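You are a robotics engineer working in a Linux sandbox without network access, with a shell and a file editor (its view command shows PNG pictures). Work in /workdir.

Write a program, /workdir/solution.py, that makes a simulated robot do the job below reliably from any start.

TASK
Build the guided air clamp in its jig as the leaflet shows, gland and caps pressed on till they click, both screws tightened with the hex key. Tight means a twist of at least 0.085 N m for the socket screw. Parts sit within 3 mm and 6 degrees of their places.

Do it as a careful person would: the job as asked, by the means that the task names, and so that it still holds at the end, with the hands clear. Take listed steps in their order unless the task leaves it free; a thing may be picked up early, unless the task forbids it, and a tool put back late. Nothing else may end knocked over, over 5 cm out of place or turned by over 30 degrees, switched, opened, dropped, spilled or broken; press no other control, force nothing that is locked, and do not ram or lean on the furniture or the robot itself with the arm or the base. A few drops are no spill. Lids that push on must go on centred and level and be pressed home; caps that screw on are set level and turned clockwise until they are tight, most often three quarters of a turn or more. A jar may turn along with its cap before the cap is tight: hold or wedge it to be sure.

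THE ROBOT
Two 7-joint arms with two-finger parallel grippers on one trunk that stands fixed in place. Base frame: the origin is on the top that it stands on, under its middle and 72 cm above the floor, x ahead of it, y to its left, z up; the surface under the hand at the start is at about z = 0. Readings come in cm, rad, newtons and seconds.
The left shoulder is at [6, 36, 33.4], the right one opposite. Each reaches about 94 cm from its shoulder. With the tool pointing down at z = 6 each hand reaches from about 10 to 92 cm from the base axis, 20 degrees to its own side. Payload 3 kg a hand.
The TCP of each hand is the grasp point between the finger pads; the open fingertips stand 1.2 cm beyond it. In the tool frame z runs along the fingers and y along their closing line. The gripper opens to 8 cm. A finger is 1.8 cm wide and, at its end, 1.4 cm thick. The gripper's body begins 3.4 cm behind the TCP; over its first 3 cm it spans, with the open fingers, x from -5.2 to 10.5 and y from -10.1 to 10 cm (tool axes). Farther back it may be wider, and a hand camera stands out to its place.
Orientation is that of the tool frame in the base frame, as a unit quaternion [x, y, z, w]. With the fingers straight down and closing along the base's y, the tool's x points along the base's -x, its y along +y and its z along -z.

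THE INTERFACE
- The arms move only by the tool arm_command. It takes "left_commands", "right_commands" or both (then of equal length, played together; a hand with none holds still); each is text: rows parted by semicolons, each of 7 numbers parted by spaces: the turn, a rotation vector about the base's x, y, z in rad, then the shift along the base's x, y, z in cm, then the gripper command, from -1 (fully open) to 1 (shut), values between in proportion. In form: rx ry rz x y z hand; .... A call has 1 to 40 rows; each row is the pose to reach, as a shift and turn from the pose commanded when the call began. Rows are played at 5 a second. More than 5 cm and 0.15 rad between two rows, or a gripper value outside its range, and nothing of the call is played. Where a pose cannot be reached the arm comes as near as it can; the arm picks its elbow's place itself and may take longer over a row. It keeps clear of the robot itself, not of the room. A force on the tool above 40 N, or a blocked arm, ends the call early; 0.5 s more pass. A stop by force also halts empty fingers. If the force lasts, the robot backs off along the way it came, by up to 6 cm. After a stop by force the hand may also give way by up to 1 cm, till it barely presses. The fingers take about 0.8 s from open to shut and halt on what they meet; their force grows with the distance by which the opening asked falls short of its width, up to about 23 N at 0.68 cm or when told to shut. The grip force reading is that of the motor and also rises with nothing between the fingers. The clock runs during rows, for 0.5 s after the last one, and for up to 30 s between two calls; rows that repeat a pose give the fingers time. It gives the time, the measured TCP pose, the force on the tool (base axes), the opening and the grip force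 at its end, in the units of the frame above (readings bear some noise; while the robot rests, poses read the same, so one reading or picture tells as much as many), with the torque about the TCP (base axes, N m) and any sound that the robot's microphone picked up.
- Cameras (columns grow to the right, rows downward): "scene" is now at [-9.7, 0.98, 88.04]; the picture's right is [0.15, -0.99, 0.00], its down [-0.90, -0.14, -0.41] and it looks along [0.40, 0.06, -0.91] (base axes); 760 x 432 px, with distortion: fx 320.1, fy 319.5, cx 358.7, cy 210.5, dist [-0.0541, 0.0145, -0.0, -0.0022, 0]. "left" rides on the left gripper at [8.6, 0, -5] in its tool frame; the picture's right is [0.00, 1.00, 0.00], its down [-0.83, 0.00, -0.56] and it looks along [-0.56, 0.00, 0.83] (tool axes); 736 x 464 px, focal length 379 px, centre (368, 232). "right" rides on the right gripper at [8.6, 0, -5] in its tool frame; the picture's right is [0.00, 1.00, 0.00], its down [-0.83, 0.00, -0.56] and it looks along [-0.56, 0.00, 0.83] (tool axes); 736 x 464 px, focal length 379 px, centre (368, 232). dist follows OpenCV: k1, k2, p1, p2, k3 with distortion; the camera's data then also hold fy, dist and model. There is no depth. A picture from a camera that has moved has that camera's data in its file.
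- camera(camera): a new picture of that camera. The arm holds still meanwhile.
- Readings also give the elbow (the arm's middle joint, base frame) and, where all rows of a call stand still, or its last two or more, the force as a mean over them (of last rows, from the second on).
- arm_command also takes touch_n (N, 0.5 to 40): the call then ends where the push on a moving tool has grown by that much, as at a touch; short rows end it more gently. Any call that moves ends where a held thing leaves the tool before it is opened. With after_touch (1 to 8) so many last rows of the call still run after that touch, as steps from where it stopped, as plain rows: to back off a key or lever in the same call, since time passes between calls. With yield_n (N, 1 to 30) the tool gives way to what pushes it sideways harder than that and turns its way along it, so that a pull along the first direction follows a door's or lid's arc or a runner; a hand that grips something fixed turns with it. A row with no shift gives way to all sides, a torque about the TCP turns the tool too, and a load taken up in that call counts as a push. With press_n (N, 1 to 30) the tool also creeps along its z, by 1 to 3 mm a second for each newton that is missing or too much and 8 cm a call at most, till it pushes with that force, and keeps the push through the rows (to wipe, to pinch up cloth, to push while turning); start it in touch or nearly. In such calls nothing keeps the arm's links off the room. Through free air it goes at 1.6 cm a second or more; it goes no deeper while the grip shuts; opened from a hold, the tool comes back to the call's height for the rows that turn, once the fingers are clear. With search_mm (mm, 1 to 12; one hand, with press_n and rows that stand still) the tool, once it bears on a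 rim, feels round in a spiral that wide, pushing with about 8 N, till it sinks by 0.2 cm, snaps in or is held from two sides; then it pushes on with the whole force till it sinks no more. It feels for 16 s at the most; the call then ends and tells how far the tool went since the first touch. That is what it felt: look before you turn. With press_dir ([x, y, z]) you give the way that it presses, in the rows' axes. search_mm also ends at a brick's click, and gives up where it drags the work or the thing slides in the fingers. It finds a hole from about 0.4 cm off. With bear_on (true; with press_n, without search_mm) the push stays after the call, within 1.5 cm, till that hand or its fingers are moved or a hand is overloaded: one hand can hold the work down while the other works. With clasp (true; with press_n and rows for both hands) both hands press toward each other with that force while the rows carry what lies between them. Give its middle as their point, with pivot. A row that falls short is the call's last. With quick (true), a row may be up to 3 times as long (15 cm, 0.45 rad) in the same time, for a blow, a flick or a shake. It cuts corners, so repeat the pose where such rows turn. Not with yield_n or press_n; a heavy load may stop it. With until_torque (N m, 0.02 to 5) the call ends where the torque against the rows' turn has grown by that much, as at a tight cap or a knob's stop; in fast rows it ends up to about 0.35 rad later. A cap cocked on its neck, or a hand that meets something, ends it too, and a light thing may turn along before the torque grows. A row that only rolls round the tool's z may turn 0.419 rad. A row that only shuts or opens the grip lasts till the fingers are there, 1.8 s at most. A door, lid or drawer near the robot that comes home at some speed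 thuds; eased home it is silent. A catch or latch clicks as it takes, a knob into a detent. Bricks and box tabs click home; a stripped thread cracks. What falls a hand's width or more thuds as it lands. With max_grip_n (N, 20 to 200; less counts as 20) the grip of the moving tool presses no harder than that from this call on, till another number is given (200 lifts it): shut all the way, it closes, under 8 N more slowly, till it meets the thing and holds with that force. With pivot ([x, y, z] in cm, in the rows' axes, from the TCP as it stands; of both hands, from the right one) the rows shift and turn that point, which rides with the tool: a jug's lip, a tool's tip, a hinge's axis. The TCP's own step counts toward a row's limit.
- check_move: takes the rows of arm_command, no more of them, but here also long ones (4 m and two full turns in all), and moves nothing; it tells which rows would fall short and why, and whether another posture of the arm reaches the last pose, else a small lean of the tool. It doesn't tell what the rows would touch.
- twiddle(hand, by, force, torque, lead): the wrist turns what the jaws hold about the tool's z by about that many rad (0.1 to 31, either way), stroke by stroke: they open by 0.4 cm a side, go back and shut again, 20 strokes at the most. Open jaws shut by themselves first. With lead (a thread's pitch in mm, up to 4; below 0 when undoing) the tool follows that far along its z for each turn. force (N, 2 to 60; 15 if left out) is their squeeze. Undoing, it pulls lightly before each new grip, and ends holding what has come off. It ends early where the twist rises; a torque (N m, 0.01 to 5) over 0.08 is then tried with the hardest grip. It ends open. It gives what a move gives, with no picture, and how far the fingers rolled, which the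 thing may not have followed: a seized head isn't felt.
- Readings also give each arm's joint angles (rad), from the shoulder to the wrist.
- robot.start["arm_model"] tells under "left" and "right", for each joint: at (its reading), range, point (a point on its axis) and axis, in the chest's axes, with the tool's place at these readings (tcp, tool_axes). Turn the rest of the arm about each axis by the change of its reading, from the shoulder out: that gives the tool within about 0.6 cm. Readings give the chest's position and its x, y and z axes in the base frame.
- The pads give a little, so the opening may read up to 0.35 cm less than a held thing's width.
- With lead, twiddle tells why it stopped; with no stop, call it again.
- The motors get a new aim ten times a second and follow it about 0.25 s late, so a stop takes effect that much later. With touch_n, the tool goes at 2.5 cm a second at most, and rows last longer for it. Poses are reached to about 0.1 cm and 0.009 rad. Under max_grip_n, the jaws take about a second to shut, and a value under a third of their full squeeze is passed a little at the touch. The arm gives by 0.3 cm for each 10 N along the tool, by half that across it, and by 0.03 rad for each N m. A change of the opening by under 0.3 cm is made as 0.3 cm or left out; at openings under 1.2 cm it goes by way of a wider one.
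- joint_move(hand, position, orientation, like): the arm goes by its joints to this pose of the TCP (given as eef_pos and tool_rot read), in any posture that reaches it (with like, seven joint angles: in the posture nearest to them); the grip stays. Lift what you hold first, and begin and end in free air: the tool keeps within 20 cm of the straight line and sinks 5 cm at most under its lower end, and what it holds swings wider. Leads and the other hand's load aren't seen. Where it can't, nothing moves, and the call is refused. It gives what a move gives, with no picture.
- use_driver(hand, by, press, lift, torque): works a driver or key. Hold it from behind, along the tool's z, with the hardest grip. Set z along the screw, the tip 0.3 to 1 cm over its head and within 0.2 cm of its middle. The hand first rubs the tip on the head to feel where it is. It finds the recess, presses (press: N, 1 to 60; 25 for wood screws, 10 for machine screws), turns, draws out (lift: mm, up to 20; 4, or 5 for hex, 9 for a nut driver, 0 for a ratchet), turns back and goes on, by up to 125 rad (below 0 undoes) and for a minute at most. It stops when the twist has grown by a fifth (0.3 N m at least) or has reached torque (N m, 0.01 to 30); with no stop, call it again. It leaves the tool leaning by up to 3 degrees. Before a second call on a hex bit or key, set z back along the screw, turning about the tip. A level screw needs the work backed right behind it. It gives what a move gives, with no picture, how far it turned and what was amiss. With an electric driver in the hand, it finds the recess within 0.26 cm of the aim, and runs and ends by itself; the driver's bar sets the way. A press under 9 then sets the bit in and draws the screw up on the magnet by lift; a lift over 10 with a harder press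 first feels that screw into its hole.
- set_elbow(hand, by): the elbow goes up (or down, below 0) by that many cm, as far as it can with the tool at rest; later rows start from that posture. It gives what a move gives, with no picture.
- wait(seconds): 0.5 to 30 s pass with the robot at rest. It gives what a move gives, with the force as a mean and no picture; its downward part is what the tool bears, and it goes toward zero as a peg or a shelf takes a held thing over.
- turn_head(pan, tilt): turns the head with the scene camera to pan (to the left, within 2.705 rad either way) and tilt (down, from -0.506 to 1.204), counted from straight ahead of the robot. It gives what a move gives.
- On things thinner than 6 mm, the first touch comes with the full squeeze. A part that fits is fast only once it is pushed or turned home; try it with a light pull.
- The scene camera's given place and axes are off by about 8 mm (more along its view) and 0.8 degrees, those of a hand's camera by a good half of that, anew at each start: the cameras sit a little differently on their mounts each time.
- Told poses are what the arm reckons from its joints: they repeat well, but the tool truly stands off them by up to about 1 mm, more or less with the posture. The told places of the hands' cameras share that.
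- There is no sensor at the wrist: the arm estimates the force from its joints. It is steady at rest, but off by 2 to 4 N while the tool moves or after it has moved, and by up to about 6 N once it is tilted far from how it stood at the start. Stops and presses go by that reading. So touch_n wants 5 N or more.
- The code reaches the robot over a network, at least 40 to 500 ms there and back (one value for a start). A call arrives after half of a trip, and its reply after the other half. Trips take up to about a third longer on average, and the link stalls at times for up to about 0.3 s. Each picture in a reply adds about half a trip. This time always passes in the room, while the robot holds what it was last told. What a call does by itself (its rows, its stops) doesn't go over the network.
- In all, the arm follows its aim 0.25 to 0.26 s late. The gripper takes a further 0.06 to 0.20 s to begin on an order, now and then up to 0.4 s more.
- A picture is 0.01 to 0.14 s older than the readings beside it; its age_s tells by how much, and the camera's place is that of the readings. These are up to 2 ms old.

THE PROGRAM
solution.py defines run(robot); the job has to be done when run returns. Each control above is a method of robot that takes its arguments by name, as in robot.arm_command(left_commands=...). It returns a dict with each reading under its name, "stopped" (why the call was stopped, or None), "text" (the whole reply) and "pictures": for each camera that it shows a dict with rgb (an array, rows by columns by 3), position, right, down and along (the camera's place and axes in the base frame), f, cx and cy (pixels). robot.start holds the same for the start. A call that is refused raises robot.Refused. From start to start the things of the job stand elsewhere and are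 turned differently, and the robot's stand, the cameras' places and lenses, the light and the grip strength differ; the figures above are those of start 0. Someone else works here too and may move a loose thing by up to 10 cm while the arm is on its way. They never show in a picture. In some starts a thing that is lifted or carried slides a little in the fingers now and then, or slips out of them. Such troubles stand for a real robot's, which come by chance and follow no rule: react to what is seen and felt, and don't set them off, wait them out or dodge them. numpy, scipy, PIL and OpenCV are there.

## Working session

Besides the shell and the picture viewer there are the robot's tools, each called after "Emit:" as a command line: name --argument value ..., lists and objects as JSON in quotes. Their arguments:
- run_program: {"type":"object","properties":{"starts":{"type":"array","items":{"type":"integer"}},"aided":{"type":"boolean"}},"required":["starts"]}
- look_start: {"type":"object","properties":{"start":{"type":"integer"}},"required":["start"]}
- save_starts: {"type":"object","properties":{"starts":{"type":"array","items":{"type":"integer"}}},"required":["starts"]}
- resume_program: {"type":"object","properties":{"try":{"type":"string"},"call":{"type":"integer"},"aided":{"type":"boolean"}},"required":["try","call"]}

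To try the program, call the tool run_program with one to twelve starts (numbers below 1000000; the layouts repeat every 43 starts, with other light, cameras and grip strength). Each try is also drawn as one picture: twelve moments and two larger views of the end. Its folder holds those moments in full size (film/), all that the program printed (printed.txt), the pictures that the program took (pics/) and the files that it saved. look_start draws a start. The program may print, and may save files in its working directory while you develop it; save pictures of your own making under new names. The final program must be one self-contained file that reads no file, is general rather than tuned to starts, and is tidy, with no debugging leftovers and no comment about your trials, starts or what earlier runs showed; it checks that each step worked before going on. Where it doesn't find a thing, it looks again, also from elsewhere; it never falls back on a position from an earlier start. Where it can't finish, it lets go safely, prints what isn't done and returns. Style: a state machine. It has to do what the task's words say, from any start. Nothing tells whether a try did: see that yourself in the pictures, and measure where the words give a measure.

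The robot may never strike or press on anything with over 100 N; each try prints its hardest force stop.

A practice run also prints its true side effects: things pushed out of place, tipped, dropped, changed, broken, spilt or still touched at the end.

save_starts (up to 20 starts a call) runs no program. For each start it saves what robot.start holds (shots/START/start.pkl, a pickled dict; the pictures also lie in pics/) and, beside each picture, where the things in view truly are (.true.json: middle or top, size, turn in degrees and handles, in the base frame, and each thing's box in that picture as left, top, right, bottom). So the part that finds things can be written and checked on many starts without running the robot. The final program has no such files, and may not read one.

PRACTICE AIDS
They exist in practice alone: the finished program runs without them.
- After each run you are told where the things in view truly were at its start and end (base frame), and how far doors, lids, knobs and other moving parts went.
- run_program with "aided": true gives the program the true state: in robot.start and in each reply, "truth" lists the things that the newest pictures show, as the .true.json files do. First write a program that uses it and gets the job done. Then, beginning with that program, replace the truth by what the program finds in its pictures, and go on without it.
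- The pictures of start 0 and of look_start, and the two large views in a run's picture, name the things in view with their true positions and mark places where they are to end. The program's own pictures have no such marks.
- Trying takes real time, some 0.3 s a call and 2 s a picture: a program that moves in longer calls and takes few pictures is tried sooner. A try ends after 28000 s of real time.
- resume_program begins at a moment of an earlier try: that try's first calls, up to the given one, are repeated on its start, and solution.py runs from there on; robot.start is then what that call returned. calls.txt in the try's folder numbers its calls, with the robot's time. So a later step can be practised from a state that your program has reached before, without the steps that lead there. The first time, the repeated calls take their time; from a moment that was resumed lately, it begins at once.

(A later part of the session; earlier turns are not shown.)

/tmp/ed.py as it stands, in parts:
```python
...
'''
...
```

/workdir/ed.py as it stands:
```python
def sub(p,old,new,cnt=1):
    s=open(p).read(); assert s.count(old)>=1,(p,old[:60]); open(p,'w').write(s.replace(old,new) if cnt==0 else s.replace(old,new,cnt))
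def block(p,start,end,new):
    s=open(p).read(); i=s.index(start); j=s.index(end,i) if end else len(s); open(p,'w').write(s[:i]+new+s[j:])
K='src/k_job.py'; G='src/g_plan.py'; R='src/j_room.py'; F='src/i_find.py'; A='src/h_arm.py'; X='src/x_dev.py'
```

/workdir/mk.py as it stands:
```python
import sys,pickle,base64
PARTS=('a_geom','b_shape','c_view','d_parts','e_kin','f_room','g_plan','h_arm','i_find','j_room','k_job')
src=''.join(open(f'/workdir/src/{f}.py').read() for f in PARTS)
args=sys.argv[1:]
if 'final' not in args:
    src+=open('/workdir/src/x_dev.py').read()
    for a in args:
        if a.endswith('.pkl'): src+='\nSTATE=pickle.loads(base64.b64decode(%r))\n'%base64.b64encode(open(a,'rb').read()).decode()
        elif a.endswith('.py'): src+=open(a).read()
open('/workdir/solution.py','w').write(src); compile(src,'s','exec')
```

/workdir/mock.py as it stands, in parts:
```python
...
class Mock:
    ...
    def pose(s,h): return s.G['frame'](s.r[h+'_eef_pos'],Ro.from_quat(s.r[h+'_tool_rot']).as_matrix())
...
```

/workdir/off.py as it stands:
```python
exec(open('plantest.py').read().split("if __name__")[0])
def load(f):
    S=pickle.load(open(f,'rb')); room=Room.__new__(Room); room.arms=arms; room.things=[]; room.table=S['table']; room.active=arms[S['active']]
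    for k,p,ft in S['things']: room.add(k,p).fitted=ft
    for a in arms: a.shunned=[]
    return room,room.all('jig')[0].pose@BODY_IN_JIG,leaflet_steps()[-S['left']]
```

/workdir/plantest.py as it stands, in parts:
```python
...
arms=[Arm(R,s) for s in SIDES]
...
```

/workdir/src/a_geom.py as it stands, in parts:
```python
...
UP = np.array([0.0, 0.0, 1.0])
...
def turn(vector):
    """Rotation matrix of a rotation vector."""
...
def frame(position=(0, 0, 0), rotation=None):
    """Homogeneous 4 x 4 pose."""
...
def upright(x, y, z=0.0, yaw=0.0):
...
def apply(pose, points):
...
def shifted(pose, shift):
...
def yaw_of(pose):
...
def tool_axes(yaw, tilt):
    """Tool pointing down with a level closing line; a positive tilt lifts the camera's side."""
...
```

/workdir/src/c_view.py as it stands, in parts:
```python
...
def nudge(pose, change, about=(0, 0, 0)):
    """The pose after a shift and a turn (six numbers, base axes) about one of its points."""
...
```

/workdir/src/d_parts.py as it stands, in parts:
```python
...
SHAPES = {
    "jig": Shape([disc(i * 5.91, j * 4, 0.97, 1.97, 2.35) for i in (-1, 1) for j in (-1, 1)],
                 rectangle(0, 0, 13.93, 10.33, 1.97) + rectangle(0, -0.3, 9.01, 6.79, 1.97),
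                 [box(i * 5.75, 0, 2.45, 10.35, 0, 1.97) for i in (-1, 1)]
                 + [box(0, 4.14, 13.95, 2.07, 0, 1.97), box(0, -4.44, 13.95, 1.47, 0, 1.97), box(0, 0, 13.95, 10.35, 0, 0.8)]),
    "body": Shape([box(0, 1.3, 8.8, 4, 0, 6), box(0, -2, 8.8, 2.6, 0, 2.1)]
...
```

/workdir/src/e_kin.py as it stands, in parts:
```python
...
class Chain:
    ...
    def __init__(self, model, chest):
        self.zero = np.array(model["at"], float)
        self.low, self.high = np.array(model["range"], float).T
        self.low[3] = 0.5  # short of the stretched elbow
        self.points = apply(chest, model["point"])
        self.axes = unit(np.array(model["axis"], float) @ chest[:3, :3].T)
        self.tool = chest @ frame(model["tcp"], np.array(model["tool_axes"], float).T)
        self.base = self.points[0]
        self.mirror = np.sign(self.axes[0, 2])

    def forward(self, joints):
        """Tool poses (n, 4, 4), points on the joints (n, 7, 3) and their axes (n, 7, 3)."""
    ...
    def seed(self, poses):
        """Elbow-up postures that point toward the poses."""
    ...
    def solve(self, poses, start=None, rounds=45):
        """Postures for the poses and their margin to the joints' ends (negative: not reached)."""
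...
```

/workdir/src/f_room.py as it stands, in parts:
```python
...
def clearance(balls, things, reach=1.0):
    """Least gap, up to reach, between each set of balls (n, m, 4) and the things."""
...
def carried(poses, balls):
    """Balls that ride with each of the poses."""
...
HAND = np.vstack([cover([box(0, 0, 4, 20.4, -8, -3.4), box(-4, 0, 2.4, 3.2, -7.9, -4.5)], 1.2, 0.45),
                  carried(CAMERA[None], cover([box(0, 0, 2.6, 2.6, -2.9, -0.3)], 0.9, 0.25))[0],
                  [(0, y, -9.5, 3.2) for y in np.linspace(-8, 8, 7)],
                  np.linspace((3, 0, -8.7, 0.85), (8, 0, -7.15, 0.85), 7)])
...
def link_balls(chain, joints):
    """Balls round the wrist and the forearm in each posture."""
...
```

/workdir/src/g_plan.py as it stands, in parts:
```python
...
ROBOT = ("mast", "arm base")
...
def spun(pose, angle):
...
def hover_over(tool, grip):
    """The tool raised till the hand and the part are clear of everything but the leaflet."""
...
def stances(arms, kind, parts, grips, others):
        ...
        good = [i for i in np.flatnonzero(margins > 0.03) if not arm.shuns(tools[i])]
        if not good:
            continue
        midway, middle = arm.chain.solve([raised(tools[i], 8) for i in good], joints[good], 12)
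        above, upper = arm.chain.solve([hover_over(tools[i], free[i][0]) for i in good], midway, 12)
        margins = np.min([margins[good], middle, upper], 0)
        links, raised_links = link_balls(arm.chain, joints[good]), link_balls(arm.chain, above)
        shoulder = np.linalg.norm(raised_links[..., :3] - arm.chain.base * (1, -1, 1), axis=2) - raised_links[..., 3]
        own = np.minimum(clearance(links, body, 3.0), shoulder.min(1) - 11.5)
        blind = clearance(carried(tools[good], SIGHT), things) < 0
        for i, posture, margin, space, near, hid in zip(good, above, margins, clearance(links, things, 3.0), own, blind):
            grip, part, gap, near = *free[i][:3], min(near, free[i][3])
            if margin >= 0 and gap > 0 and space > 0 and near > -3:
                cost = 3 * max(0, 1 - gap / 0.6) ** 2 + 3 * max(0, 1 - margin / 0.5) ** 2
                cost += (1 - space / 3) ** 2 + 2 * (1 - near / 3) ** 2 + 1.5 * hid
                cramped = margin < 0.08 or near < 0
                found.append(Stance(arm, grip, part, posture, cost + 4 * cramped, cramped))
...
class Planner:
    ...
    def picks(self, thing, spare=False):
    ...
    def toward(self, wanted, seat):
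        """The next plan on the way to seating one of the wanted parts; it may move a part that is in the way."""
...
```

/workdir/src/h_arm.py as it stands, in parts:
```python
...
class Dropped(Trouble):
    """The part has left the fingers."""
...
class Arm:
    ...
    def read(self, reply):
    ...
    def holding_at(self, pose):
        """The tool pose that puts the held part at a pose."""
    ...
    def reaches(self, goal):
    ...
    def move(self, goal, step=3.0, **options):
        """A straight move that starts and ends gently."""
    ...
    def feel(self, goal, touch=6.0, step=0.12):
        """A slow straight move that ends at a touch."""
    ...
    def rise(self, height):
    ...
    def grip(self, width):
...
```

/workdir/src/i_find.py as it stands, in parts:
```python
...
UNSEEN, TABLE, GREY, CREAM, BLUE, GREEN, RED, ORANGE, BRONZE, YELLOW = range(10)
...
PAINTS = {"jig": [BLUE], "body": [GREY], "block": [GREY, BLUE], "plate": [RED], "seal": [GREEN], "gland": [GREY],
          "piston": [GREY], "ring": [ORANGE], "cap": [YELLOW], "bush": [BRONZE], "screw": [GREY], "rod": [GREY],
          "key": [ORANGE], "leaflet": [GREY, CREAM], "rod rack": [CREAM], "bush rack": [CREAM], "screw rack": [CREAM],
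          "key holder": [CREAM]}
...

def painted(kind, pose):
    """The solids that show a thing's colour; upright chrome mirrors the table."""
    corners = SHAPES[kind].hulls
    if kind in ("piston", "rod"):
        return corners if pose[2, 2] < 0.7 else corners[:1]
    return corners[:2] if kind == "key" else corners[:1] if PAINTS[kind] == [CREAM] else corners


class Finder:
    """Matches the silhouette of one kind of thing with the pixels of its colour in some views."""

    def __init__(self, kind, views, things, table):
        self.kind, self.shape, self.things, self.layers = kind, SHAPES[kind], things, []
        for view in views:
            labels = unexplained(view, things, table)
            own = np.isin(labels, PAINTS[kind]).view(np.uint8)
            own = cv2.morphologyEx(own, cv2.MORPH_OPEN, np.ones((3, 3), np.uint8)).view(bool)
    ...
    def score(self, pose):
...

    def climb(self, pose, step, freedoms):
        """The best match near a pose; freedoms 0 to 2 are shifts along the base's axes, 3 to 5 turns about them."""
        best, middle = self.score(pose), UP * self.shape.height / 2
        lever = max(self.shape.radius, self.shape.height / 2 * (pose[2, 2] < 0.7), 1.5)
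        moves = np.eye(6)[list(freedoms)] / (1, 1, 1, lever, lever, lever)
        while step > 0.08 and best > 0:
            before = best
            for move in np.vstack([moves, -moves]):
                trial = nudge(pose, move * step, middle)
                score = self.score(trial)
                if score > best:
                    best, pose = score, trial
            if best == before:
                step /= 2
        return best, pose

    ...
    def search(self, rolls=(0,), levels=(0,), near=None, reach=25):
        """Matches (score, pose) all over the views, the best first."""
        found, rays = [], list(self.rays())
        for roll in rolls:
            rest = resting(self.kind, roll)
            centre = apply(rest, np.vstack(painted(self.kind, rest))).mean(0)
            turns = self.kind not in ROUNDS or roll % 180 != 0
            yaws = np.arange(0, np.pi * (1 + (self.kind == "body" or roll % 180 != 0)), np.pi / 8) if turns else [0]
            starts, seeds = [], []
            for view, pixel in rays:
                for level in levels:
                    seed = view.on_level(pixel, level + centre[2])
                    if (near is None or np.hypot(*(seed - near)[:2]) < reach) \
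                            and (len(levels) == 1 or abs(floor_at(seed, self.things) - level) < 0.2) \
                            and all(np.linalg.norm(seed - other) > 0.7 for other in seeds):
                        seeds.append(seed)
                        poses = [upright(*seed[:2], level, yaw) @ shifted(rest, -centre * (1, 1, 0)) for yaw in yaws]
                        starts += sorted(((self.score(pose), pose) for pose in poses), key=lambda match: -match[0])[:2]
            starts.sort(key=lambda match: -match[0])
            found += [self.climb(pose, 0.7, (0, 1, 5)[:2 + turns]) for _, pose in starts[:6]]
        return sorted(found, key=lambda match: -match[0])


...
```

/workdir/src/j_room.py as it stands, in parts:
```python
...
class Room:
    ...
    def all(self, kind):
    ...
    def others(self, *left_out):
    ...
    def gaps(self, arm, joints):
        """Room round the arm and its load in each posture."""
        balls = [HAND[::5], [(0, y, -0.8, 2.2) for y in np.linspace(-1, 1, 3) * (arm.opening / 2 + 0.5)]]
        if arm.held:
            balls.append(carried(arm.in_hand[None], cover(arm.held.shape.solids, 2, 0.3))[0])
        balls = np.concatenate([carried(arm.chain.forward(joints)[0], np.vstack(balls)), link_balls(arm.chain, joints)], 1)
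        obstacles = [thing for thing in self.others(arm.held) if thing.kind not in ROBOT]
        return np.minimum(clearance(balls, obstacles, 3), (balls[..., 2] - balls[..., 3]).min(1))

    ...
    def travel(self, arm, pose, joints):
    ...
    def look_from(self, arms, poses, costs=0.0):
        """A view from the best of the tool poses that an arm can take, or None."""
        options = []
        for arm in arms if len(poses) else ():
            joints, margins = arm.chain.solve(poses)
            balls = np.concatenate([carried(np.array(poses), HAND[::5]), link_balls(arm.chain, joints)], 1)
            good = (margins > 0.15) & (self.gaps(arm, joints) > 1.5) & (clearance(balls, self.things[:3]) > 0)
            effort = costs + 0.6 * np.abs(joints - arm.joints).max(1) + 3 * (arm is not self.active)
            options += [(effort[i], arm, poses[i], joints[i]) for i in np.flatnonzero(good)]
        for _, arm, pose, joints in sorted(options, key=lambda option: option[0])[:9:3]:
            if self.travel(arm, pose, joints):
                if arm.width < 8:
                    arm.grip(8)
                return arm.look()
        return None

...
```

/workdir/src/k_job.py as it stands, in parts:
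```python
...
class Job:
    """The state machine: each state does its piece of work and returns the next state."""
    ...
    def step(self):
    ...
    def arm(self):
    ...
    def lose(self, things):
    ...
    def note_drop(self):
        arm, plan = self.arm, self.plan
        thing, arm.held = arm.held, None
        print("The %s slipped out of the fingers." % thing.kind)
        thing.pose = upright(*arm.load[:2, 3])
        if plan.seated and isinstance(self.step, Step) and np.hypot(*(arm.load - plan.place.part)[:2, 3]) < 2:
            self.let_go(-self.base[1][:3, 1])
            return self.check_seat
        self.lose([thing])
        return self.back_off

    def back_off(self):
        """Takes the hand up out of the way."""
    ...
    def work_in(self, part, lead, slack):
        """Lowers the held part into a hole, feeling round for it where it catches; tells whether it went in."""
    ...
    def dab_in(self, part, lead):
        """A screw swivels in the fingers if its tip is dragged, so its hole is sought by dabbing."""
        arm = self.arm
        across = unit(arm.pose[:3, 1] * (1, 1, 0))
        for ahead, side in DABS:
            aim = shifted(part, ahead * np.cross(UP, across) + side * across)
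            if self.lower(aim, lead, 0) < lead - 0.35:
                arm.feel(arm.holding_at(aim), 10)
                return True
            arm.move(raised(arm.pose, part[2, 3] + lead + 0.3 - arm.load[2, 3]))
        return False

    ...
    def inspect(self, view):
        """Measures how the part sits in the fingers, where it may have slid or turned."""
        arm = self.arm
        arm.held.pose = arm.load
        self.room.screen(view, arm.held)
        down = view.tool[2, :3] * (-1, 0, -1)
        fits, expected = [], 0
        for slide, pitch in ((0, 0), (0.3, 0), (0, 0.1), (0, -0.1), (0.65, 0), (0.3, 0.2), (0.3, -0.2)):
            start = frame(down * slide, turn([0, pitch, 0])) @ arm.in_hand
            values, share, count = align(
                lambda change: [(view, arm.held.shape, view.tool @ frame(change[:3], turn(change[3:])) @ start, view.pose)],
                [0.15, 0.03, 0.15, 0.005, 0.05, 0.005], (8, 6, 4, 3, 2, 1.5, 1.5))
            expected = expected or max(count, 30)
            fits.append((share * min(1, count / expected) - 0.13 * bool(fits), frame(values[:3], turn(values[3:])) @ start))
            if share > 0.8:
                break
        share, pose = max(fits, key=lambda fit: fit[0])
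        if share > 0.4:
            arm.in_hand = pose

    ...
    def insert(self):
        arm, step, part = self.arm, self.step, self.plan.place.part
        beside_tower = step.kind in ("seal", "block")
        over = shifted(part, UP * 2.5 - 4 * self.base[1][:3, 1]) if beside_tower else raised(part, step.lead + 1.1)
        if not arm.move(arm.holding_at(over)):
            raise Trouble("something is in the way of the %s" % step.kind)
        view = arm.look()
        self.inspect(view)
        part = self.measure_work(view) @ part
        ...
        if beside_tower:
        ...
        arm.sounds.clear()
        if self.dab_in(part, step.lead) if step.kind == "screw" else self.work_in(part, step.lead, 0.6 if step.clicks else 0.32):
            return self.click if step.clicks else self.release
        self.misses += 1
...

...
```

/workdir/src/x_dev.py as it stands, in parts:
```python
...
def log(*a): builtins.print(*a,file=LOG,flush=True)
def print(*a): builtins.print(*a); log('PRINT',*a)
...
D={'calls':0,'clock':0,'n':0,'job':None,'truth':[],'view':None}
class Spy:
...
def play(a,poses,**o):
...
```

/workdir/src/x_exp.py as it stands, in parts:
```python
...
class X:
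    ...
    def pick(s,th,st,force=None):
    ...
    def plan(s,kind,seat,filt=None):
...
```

View /workdir/v/a.png

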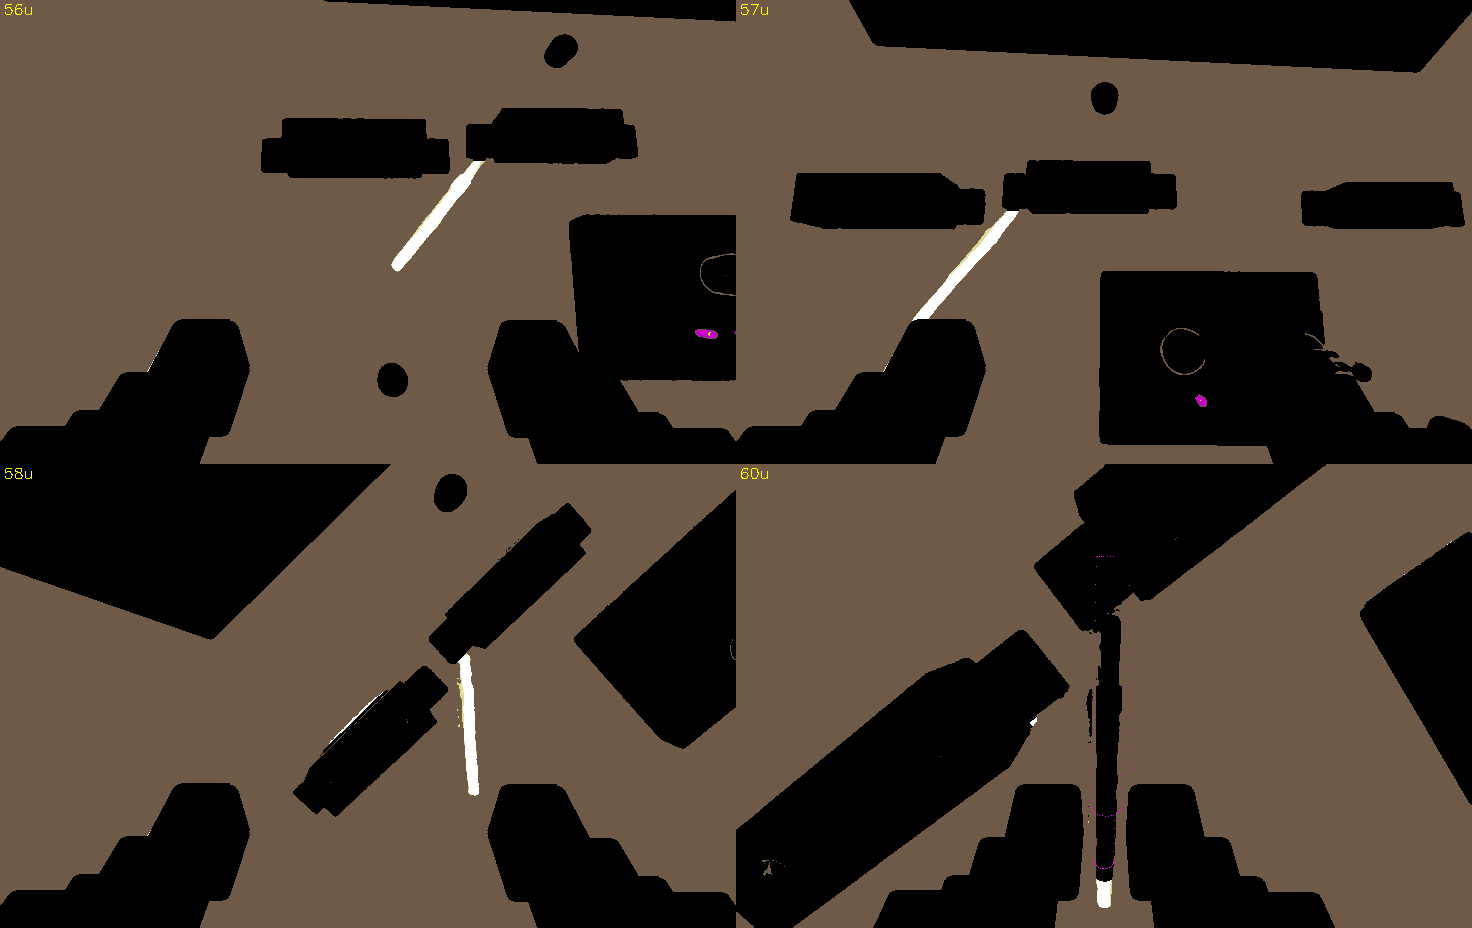

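```bash
cd /workdir && cat > e1.py <<'E'
exec(open('ed.py').read())
block(F,'def painted(kind, pose):','class Finder:','''def painted(kind, pose):
    """The solids that show a thing's colour; chrome mirrors the table, save for its upper side."""
    corners = SHAPES[kind].hulls
    if kind in ("piston", "rod"):
        slim = [hull * (0.8, 0.8, 1) if hull[:, 0].max() < 1 else hull for hull in corners]
        return slim if pose[2, 2] < 0.7 else corners[:1]
    return corners[:2] if kind == "key" else corners[:1] if PAINTS[kind] == [CREAM] else corners


def painted_middle(kind, pose):
    hulls = painted(kind, pose)
    return np.average([hull.mean(0) for hull in hulls], 0, [np.sort(np.ptp(hull, axis=0))[1:].prod() for hull in hulls])


''')
block(F,'    def climb(self, pose, step, freedoms):','        while step > 0.08','''    def climb(self, pose, step, freedoms):
        """The best match near a pose; freedoms 0 to 2 are shifts along, across and up, 3 to 5 turns about those ways."""
        best, middle = self.score(pose), painted_middle(self.kind, pose)
        lever = max(self.shape.radius, self.shape.height / 2 * (pose[2, 2] < 0.7), 1.5)
        heading = turn(UP * yaw_of(pose)).T
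        moves = np.kron(np.diag([1, 1 / lever]), heading)[list(freedoms)]
''')
sub(F,"centre = apply(rest, np.vstack(painted(self.kind, rest))).mean(0)","centre = apply(rest, painted_middle(self.kind, rest))")
sub(F,"key=lambda match: -match[0])[:2]","key=lambda match: -match[0])[:4]")
sub(F,"for _, pose in starts[:6]]","for _, pose in starts[:12]]")
sub(F,"""                    if (near is None or np.hypot(*(seed - near)[:2]) < reach) \\
""","""                    if seed[0] > -3 and (near is None or np.hypot(*(seed - near)[:2]) < reach) \\
""")
sub(R,"good = (margins > 0.15) & (self.gaps(arm, joints) > 1.5) & (clearance(balls, self.things[:3]) > 0)",
"""good = (margins > 0.15) & (self.gaps(arm, joints) > 1.5) & (clearance(balls, self.things[:3]) > 0)
            good &= balls[..., 0].min(1) > 6""")
sub(R,"""        balls = np.concatenate([carried(arm.chain.forward(joints)[0], np.vstack(balls)), link_balls(arm.chain, joints)], 1)
        obstacles = [thing for thing in self.others(arm.held) if thing.kind not in ROBOT]
        return np.minimum(clearance(balls, obstacles, 3), (balls[..., 2] - balls[..., 3]).min(1))""",
"""        hand = carried(arm.chain.forward(joints)[0], np.vstack(balls))
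        balls = np.concatenate([hand, link_balls(arm.chain, joints)], 1)
        obstacles = [thing for thing in self.others(arm.held) if thing.kind not in ROBOT]
        return np.min([clearance(balls, obstacles, 3), (balls[..., 2] - balls[..., 3]).min(1),
                       clearance(hand, self.things[:3]) + 2], 0)""")
# rods: dabbing, steady pitch, back in the rack
sub(K,"""        for slide, pitch in ((0, 0), (0.3, 0),""","""        swivel = 0.008 if arm.held.kind == "rod" else 0.05  # the streaks on chrome feign a lean
        for slide, pitch in ((0, 0), (0.3, 0),""")
sub(K,"[0.15, 0.03, 0.15, 0.005, 0.05, 0.005]","[0.15, 0.03, 0.15, 0.005, swivel, 0.005]")
sub(K,'"""A screw swivels in the fingers if its tip is dragged, so its hole is sought by dabbing."""','"""A slim part swivels in the fingers if its tip is dragged, so its hole is sought by dabbing."""')
sub(K,"""                arm.feel(arm.holding_at(aim), 10)
                return True
""","""                arm.feel(arm.holding_at(aim), 10)
                return arm.load[2, 3] - part[2, 3] < 0.32 + self.step.falls
""")
sub(K,"""        if self.dab_in(part, step.lead) if step.kind == "screw" else self.work_in(part, step.lead, 0.6 if step.clicks else 0.32):
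""","""        slim = step.kind in ("screw", "rod")
        if self.dab_in(part, step.lead) if slim else self.work_in(part, step.lead, 0.6 if step.clicks else 0.32):
""")
sub(K,"""        self.lose([thing])
        return self.back_off

    def back_off""","""        if thing.kind == "rod" and np.hypot(*(arm.load - plan.pick.part)[:2, 3]) < 2:
            thing.pose = plan.pick.part  # it may well have slid back into its rack; the next grasp will show
        else:
            self.lose([thing])
        return self.back_off

    def back_off""")
E
python e1.py; python idt.py 042_start39 key 101,102,103 "(45,-33,0)"; python idt.py 042_start39 key 94 "(45,-33,0)" | head -3; python idt.py 042_start44 rod 56,57,58 "(40,16,0)"
```

```text
0.86 [ 45.34 -31.91   0.64] axis [-0.39 -0.92  0.05] -> 0.87 0.68 [ 45.41 -31.96   0.66] axis [-0.42 -0.9   0.1 ]
0.86 [ 45.32 -31.94   0.64] axis [-0.4  -0.92  0.05] -> 0.87 0.7 [ 45.41 -31.95   0.66] axis [-0.42 -0.9   0.1 ]
0.76 [ 40.45 -43.1    0.64] axis [0.39 0.92 0.05] -> 0.77 0.31 [ 40.4  -43.03   0.65] axis [0.39 0.91 0.12]
0.76 [ 40.43 -43.09   0.64] axis [0.41 0.91 0.05] -> 0.77 0.32 [ 40.4  -43.03   0.65] axis [0.39 0.91 0.12]
0.5877904891967773
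0.87 [ 45.3  -32.01   0.64] axis [-0.4  -0.92  0.05] -> 0.87 0.8 [ 45.4  -31.95   0.65] axis [-0.41 -0.91  0.06]
0.87 [ 45.11 -31.78   0.64] axis [-0.36 -0.93  0.05] -> 0.87 0.59 [ 45.21 -31.87   0.64] axis [-0.37 -0.93  0.06]
0.8 [ 40.54 -43.19   0.64] axis [0.38 0.92 0.05] -> 0.79 0.3 [ 40.5  -43.23   0.64] axis [0.38 0.92 0.06]
0.86 [39.69 16.45  0.5 ] axis [ 0.77 -0.63  0.  ] -> 0.82 0.62 [39.8  16.35  0.5 ] axis [ 0.79 -0.61  0.01]
0.84 [39.63 16.51  0.5 ] axis [ 0.78 -0.63  0.  ] -> 0.8 0.59 [39.84 16.41  0.49] axis [ 0.77 -0.64  0.01]
0.81 [39.36 16.7   0.5 ] axis [-0.77  0.63  0.  ] -> 0.69 0.33 [39.3  16.65  0.5 ] axis [-0.76  0.65  0.01]
0.76 [41.09 15.33  0.5 ] axis [-0.78  0.63  0.  ] -> 0.76 0.52 [41.07 15.32  0.51] axis [-0.78  0.63  0.02]
0.27 [39.93 16.4   5.2 ] axis [0. 0. 1.] -> 0.27 0.23 [39.88 16.35  5.2 ] axis [-0. -0.  1.]
0.27 [40.54 15.95  5.2 ] axis [0. 0. 1.] -> 0.25 0.25 [40.67 15.98  5.2 ] axis [-0. -0.  1.]
0.26 [38.69 17.36  5.2 ] axis [0. 0. 1.] -> 0.26 0.23 [38.7  17.34  5.2 ] axis [0. 0. 1.]
0.37972402572631836
```

```bash
cd /workdir && cat > t1.py <<'E'
exec(open('off.py').read())
room,B,step=load('runs/042_start25/s0526.pkl'); P=Planner(room); key=room.all('key')[0]
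print(key.pose[:3,3],np.degrees(yaw_of(key.pose)),[ (t.kind,t.pose[:2,3]) for t in room.things if t.kind in('leaflet','jig')])
pk=P.picks(key); print([(p.arm.side,p.grip.width,round(p.cost,1),p.cramped) for p in pk])
for x in (3,-3):
  seat=B@upright(x,-2,6.45)
  for g in {p.grip for p in pk}:
    for k in range(12):
        tool=spun(seat,k*np.pi/6)@g.tool; a=arms[1]; j,m=a.chain.solve([tool]); j2,m2=a.chain.solve([hover_over(tool,g)],j,20)
        L=link_balls(a.chain,j)
        if g.width<2: print(x,g.width,k,j[0].round(2),m.round(2),m2.round(2),clearance(L,room.things[:3],3).round(1),clearance(L,room.things[3:],3).round(1),clearance(carried(tool[None],HAND),room.things[:3],3).round(1))
print(arms[1].chain.low,arms[1].chain.high)
E
python t1.py
```

```text
[ 44.004 -47.004   0.398] 89.65060666895964 [('leaflet', array([ 67.188, -26.125])), ('jig', array([ 33.993, -19.997]))]
[('right', 6.32, np.float64(6.8), np.True_), ('right', 1.92, np.float64(6.8), np.True_), ('right', 1.92, np.float64(6.8), np.True_), ('right', 6.32, np.float64(7.1), np.True_)]
3 1.92 0 [ 0.21 -0.66  0.33  3.02  0.29  0.78  1.84] [0.02] [0.2] [-7.7] [3.] [3.]
3 1.92 1 [ 0.47 -0.64 -0.    3.03  0.    0.75  1.52] [0.01] [0.19] [-7.9] [3.] [3.]
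3 1.92 2 [ 0.47 -0.64 -0.    3.03  0.    0.75  0.99] [0.01] [0.19] [-7.9] [3.] [3.]
3 1.92 3 [ 0.47 -0.64 -0.    3.03  0.    0.75  0.47] [0.01] [0.19] [-7.9] [3.] [3.]
3 1.92 4 [ 0.47 -0.64 -0.    3.03  0.    0.75 -0.05] [0.01] [0.19] [-7.9] [3.] [3.]
3 1.92 5 [ 0.47 -0.64 -0.    3.03  0.    0.75 -0.58] [0.01] [0.19] [-7.9] [3.] [3.]
3 1.92 6 [ 0.47 -0.64  0.    3.03  0.    0.75 -1.1 ] [0.01] [0.19] [-7.9] [3.] [3.]
3 1.92 7 [ 0.47 -0.64  0.    3.03  0.    0.75 -1.62] [0.01] [0.19] [-7.9] [3.] [3.]
3 1.92 8 [ 0.47 -0.64  0.    3.03  0.    0.75 -2.15] [0.01] [0.19] [-7.9] [3.] [3.]
3 1.92 9 [ 0.47 -0.64  0.    3.03  0.    0.75 -2.67] [0.01] [0.19] [-7.9] [3.] [3.]
3 1.92 10 [ 0.47 -0.64  0.    3.03  0.    0.75 -3.19] [0.01] [0.19] [-7.9] [3.] [3.]
3 1.92 11 [ 0.82 -0.69 -0.44  3.02 -0.39  0.8  -3.45] [0.02] [0.2] [-7.4] [3.] [3.]
-3 1.92 0 [ 0.21 -0.56  0.51  2.92  0.39  0.76  1.93] [0.11] [0.18] [-4.3] [3.] [3.]
-3 1.92 1 [ 0.64 -0.51 -0.    2.94  0.    0.71  1.69] [0.1] [0.26] [-4.9] [3.] [3.]
-3 1.92 2 [ 0.64 -0.51 -0.    2.94  0.    0.71  1.16] [0.1] [0.26] [-4.9] [3.] [3.]
-3 1.92 3 [ 0.64 -0.51 -0.    2.94  0.    0.71  0.64] [0.1] [0.26] [-4.9] [3.] [3.]
-3 1.92 4 [ 0.64 -0.51 -0.    2.94  0.    0.71  0.11] [0.1] [0.26] [-4.9] [3.] [3.]
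-3 1.92 5 [ 0.64 -0.51 -0.    2.94  0.    0.71 -0.41] [0.1] [0.26] [-4.9] [3.] [3.]
-3 1.92 6 [ 0.64 -0.51 -0.    2.94  0.    0.71 -0.93] [0.1] [0.26] [-4.9] [3.] [3.]
-3 1.92 7 [ 0.64 -0.51 -0.    2.94  0.    0.71 -1.46] [0.1] [0.26] [-4.9] [3.] [3.]
-3 1.92 8 [ 0.64 -0.51 -0.    2.94  0.    0.71 -1.98] [0.1] [0.26] [-4.9] [3.] [3.]
-3 1.92 9 [ 0.64 -0.51 -0.    2.94  0.    0.71 -2.5 ] [0.1] [0.26] [-4.9] [3.] [3.]
-3 1.92 10 [ 0.64 -0.51 -0.    2.94  0.    0.71 -3.03] [0.1] [0.26] [-4.9] [3.] [3.]
-3 1.92 11 [ 0.86 -0.52 -0.26  2.93 -0.2   0.72 -3.41] [0.1] [0.26] [-4.7] [3.] [3.]
[-2.862 -1.728 -2.862  0.5   -2.862 -0.576 -3.648] [2.862 1.728 2.862 3.037 2.862 3.124 2.077]
```

```bash
cd /workdir && cat > x_t.py <<'E'

def run(robot):
    job=D['job']=Job(Spy(robot)); room=job.room; arm=room.arms[1]
    p=frame((32,-23,34),tool_axes(0,0)); room.travel(arm,p,arm.chain.solve([p])[0][0])
    for z in (26,22,20,19,18.2):
        for yaw in (0,):
            g=frame((32,-23,z),tool_axes(yaw,0)); ok=arm.reaches(g); arm.move(g); print(z,ok,arm.pose[:3,3],arm.pose[:3,2],arm.joints,arm.stopped)
    for a in (1.5,-2,-2,-1,2):
        arm.play([nudge(arm.pose,np.r_[0,0,0,UP*a*k/8]) for k in range(1,9)]); print(a,arm.pose[:3,3],arm.pose[:3,2],arm.joints,arm.stopped)
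    for x in (31.5,31,30.5,30):
        g=shifted(arm.pose,(x-arm.pose[0,3],0,0)); ok=arm.reaches(g); arm.move(g); print(x,ok,arm.pose[:3,3],arm.pose[:3,2],arm.joints,arm.stopped)
    arm.rise(10)
E
python mk.py x_t.py
```

```text
(no output)
```

Emit:
run_program --starts '[25]' --aided true

```text
start 25: the program ran to its end; ended at 36 s after 28 calls; force stops 0; side effects: none; picture: runs/043_start25/film.png
truly, at the start (base frame, cm): cylinder body middle [13.6, 0.1, 3.0], turned -87.0 degrees; piston middle [24.2, -0.2, 5.2], turned -67.0 degrees; bumper ring middle [21.1, -11.2, 0.5], turned 52.0 degrees; guide bush middle [10.4, -15.5, 1.3], turned -164.0 degrees; guide rod middle [44.0, 5.5, 5.6], turned -90.0 degrees; guide bush middle [31.1, -7.7, 1.3], turned 118.0 degrees; guide rod middle [44.0, -0.5, 5.6], turned -90.0 degrees; push plate middle [47.4, -59.7, 0.6], turned -119.0 degrees; seal plate middle [51.4, -30.0, 0.4], turned 105.0 degrees; port block middle [24.2, -20.2, 1.5], turned 39.0 degrees; rod gland middle [32.2, 15.8, 0.9], turned -180.0 degrees; lock cap middle [25.3, -26.5, 0.8], turned -106.0 degrees; lock cap middle [49.9, -19.8, 0.8], turned 92.0 degrees; socket screw middle [52.4, -39.8, 1.9], turned 40.0 degrees; tee handle hex key middle [44.0, -47.0, 7.5], turned -90.0 degrees; leaflet middle [67.1, -25.9, 13.3], turned -88.0 degrees
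truly, at the end (base frame, cm): cylinder body middle [13.6, 0.1, 3.0], turned -87.0 degrees; piston middle [24.2, -0.2, 5.2], turned -67.0 degrees; bumper ring middle [21.1, -11.2, 0.5], turned 52.0 degrees; guide bush middle [10.4, -15.5, 1.3], turned -164.0 degrees; guide rod middle [44.0, 5.5, 5.6], turned -90.0 degrees; guide bush middle [31.1, -7.7, 1.3], turned 118.0 degrees; guide rod middle [44.0, -0.5, 5.6], turned -90.0 degrees; push plate middle [47.4, -59.7, 0.6], turned -119.0 degrees; seal plate middle [51.4, -30.0, 0.4], turned 105.0 degrees; port block middle [24.2, -20.2, 1.5], turned 39.0 degrees; rod gland middle [32.2, 15.8, 0.9], turned -180.0 degrees; lock cap middle [25.3, -26.5, 0.8], turned -106.0 degrees; lock cap middle [49.9, -19.8, 0.8], turned 92.0 degrees; lock cap middle [21.7, -37.4, 0.8], turned 6.0 degrees; socket screw middle [39.5, 1.8, 1.9], turned -92.0 degrees; socket screw middle [52.4, -39.8, 1.9], turned 40.0 degrees
26 True [ 32.03 -23.02  26.06] [-0.  0. -1.] [ 0.44 -0.77  0.02  2.94  0.02  0.96  0.45] 
22 True [ 31.97 -22.99  21.95] [ 0. -0. -1.] [ 0.44 -0.67  0.03  3.    0.02  0.81  0.45] 
20 True [ 32.   -22.97  20.02] [ 0. -0. -1.] [ 0.44 -0.61  0.03  3.03  0.02  0.72  0.45] 
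19 True [ 31.94 -23.02  18.99] [-0. -0. -1.] [ 0.2  -0.6   0.34  3.03  0.3   0.7   0.27] 
18.2 True [ 32.09 -23.01  18.26] [ 0.  0. -1.] [ 0.12 -0.58  0.45  3.03  0.4   0.68  0.19] 
1.5 [ 32.03 -23.02  18.17] [-0.  0. -1.] [ 0.18 -0.57  0.38  3.03  0.33  0.67 -1.27] 
-2 [ 32.07 -22.99  18.15] [ 0.  0. -1.] [-0.14 -0.68  0.78  3.    0.68  0.78  0.5 ] 
-2 [ 32.06 -22.97  18.17] [ 0.   -0.01 -1.  ] [-0.61 -1.37  1.31  2.92  1.26  1.42  2.08] 
-1 [ 32.06 -22.97  18.16] [ 0.   -0.01 -1.  ] [-0.61 -1.37  1.31  2.92  1.26  1.42  2.08] 
2 [ 32.06 -23.04  18.2 ] [ 0.    0.01 -1.  ] [-0.52 -1.11  1.21  2.95  1.14  1.19  0.14] 
31.5 True [ 31.53 -23.03  18.2 ] [ 0.    0.01 -1.  ] [-0.49 -1.13  1.21  2.96  1.14  1.2   0.16] 
31 True [ 30.96 -23.    18.15] [ 0.    0.01 -1.  ] [-0.46 -1.14  1.2   2.98  1.14  1.2   0.17] 
30.5 True [ 30.52 -22.99  18.16] [ 0.    0.01 -1.  ] [-0.44 -1.15  1.19  2.99  1.14  1.21  0.18] 
30 True [ 30.   -23.02  18.15] [ 0.    0.01 -1.  ] [-0.41 -1.16  1.18  3.    1.14  1.22  0.2 ]
```

```bash
cd /workdir && cat > e2.py <<'E'
exec(open('ed.py').read())
sub('src/e_kin.py',"""        self.low[3] = 0.5  # short of the stretched elbow
""","""        self.low[3] = 0.5  # short of the stretched elbow
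        self.high[3] += 0.06  # the arm gains that much on the folded elbow by swinging it out
""")
sub(G,"own = np.minimum(clearance(links, body, 3.0), shoulder.min(1) - 11.5)",
"own = np.min([clearance(links[:, :6], body, 3.0), clearance(links, body[:1], 3.0), shoulder.min(1) - 11.5], 0)")
E
python e2.py; cat > x_drop.py <<'E'

DROPS=['body','piston','ring','gland','bush','rod','plate','cap','seal','block','screw','key']
RNG=np.random.default_rng(int(time.time()*1000)%100000)
_lift=Job.lift
def lift(job):
    arm=job.arm; thing=arm.held
    if thing.kind in DROPS and (thing.standing or thing.kind!='key'):
        DROPS.remove(thing.kind); full=job.plan.pick.hover[2,3]-arm.pose[2,3]
        if RNG.random()<.7: arm.rise(min(full,RNG.uniform(6,16))); how='lift'
        else:
            arm.rise(full); d=(job.plan.place.hover-arm.pose)[:3,3]; d*=min(RNG.uniform(.2,.85),15/np.linalg.norm(d)); arm.move(shifted(arm.pose,d)); how='way'
        log('PRINT DROP',thing.kind,how,arm.load[:3,3])
        arm.held=None; arm.grip(min(8,arm.opening+1.2)); arm.grip(arm.width); arm.held=thing
        raise Dropped('test')
    return _lift(job)
lift.__name__='lift'; Job.lift=lift
_give=Job.give_up
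def give_up(job):
    _give(job); kind=job.step.kind
    if kind in('body','key'): return None
    job.steps.pop(0); job.lost=[]
    return job.choose
give_up.__name__='give_up'; Job.give_up=give_up
E
cat > t2.py <<'E'
exec(open('off.py').read())
room,B,step=load('runs/042_start25/s0526.pkl'); P=Planner(room)
for x in (3,-3):
    p=P.toward(room.all('key'),B@upright(x,-2,6.45)); print(p and (p.arm.side,p.cost,p.grip.width,p.pick.cramped,p.place.cramped,p.place.above))
E
python t2.py; python mk.py x_drop.py
```

```text
('right', np.float64(7.032260095543645), 1.92, np.False_, np.True_, array([ 0.161, -0.887,  0.292,  2.841,  0.244,  1.176,  1.825]))
('right', np.float64(2.181427843339965), 1.92, np.False_, np.False_, array([ 0.637, -0.721, -0.   ,  2.773,  0.   ,  1.09 , -0.933]))
```

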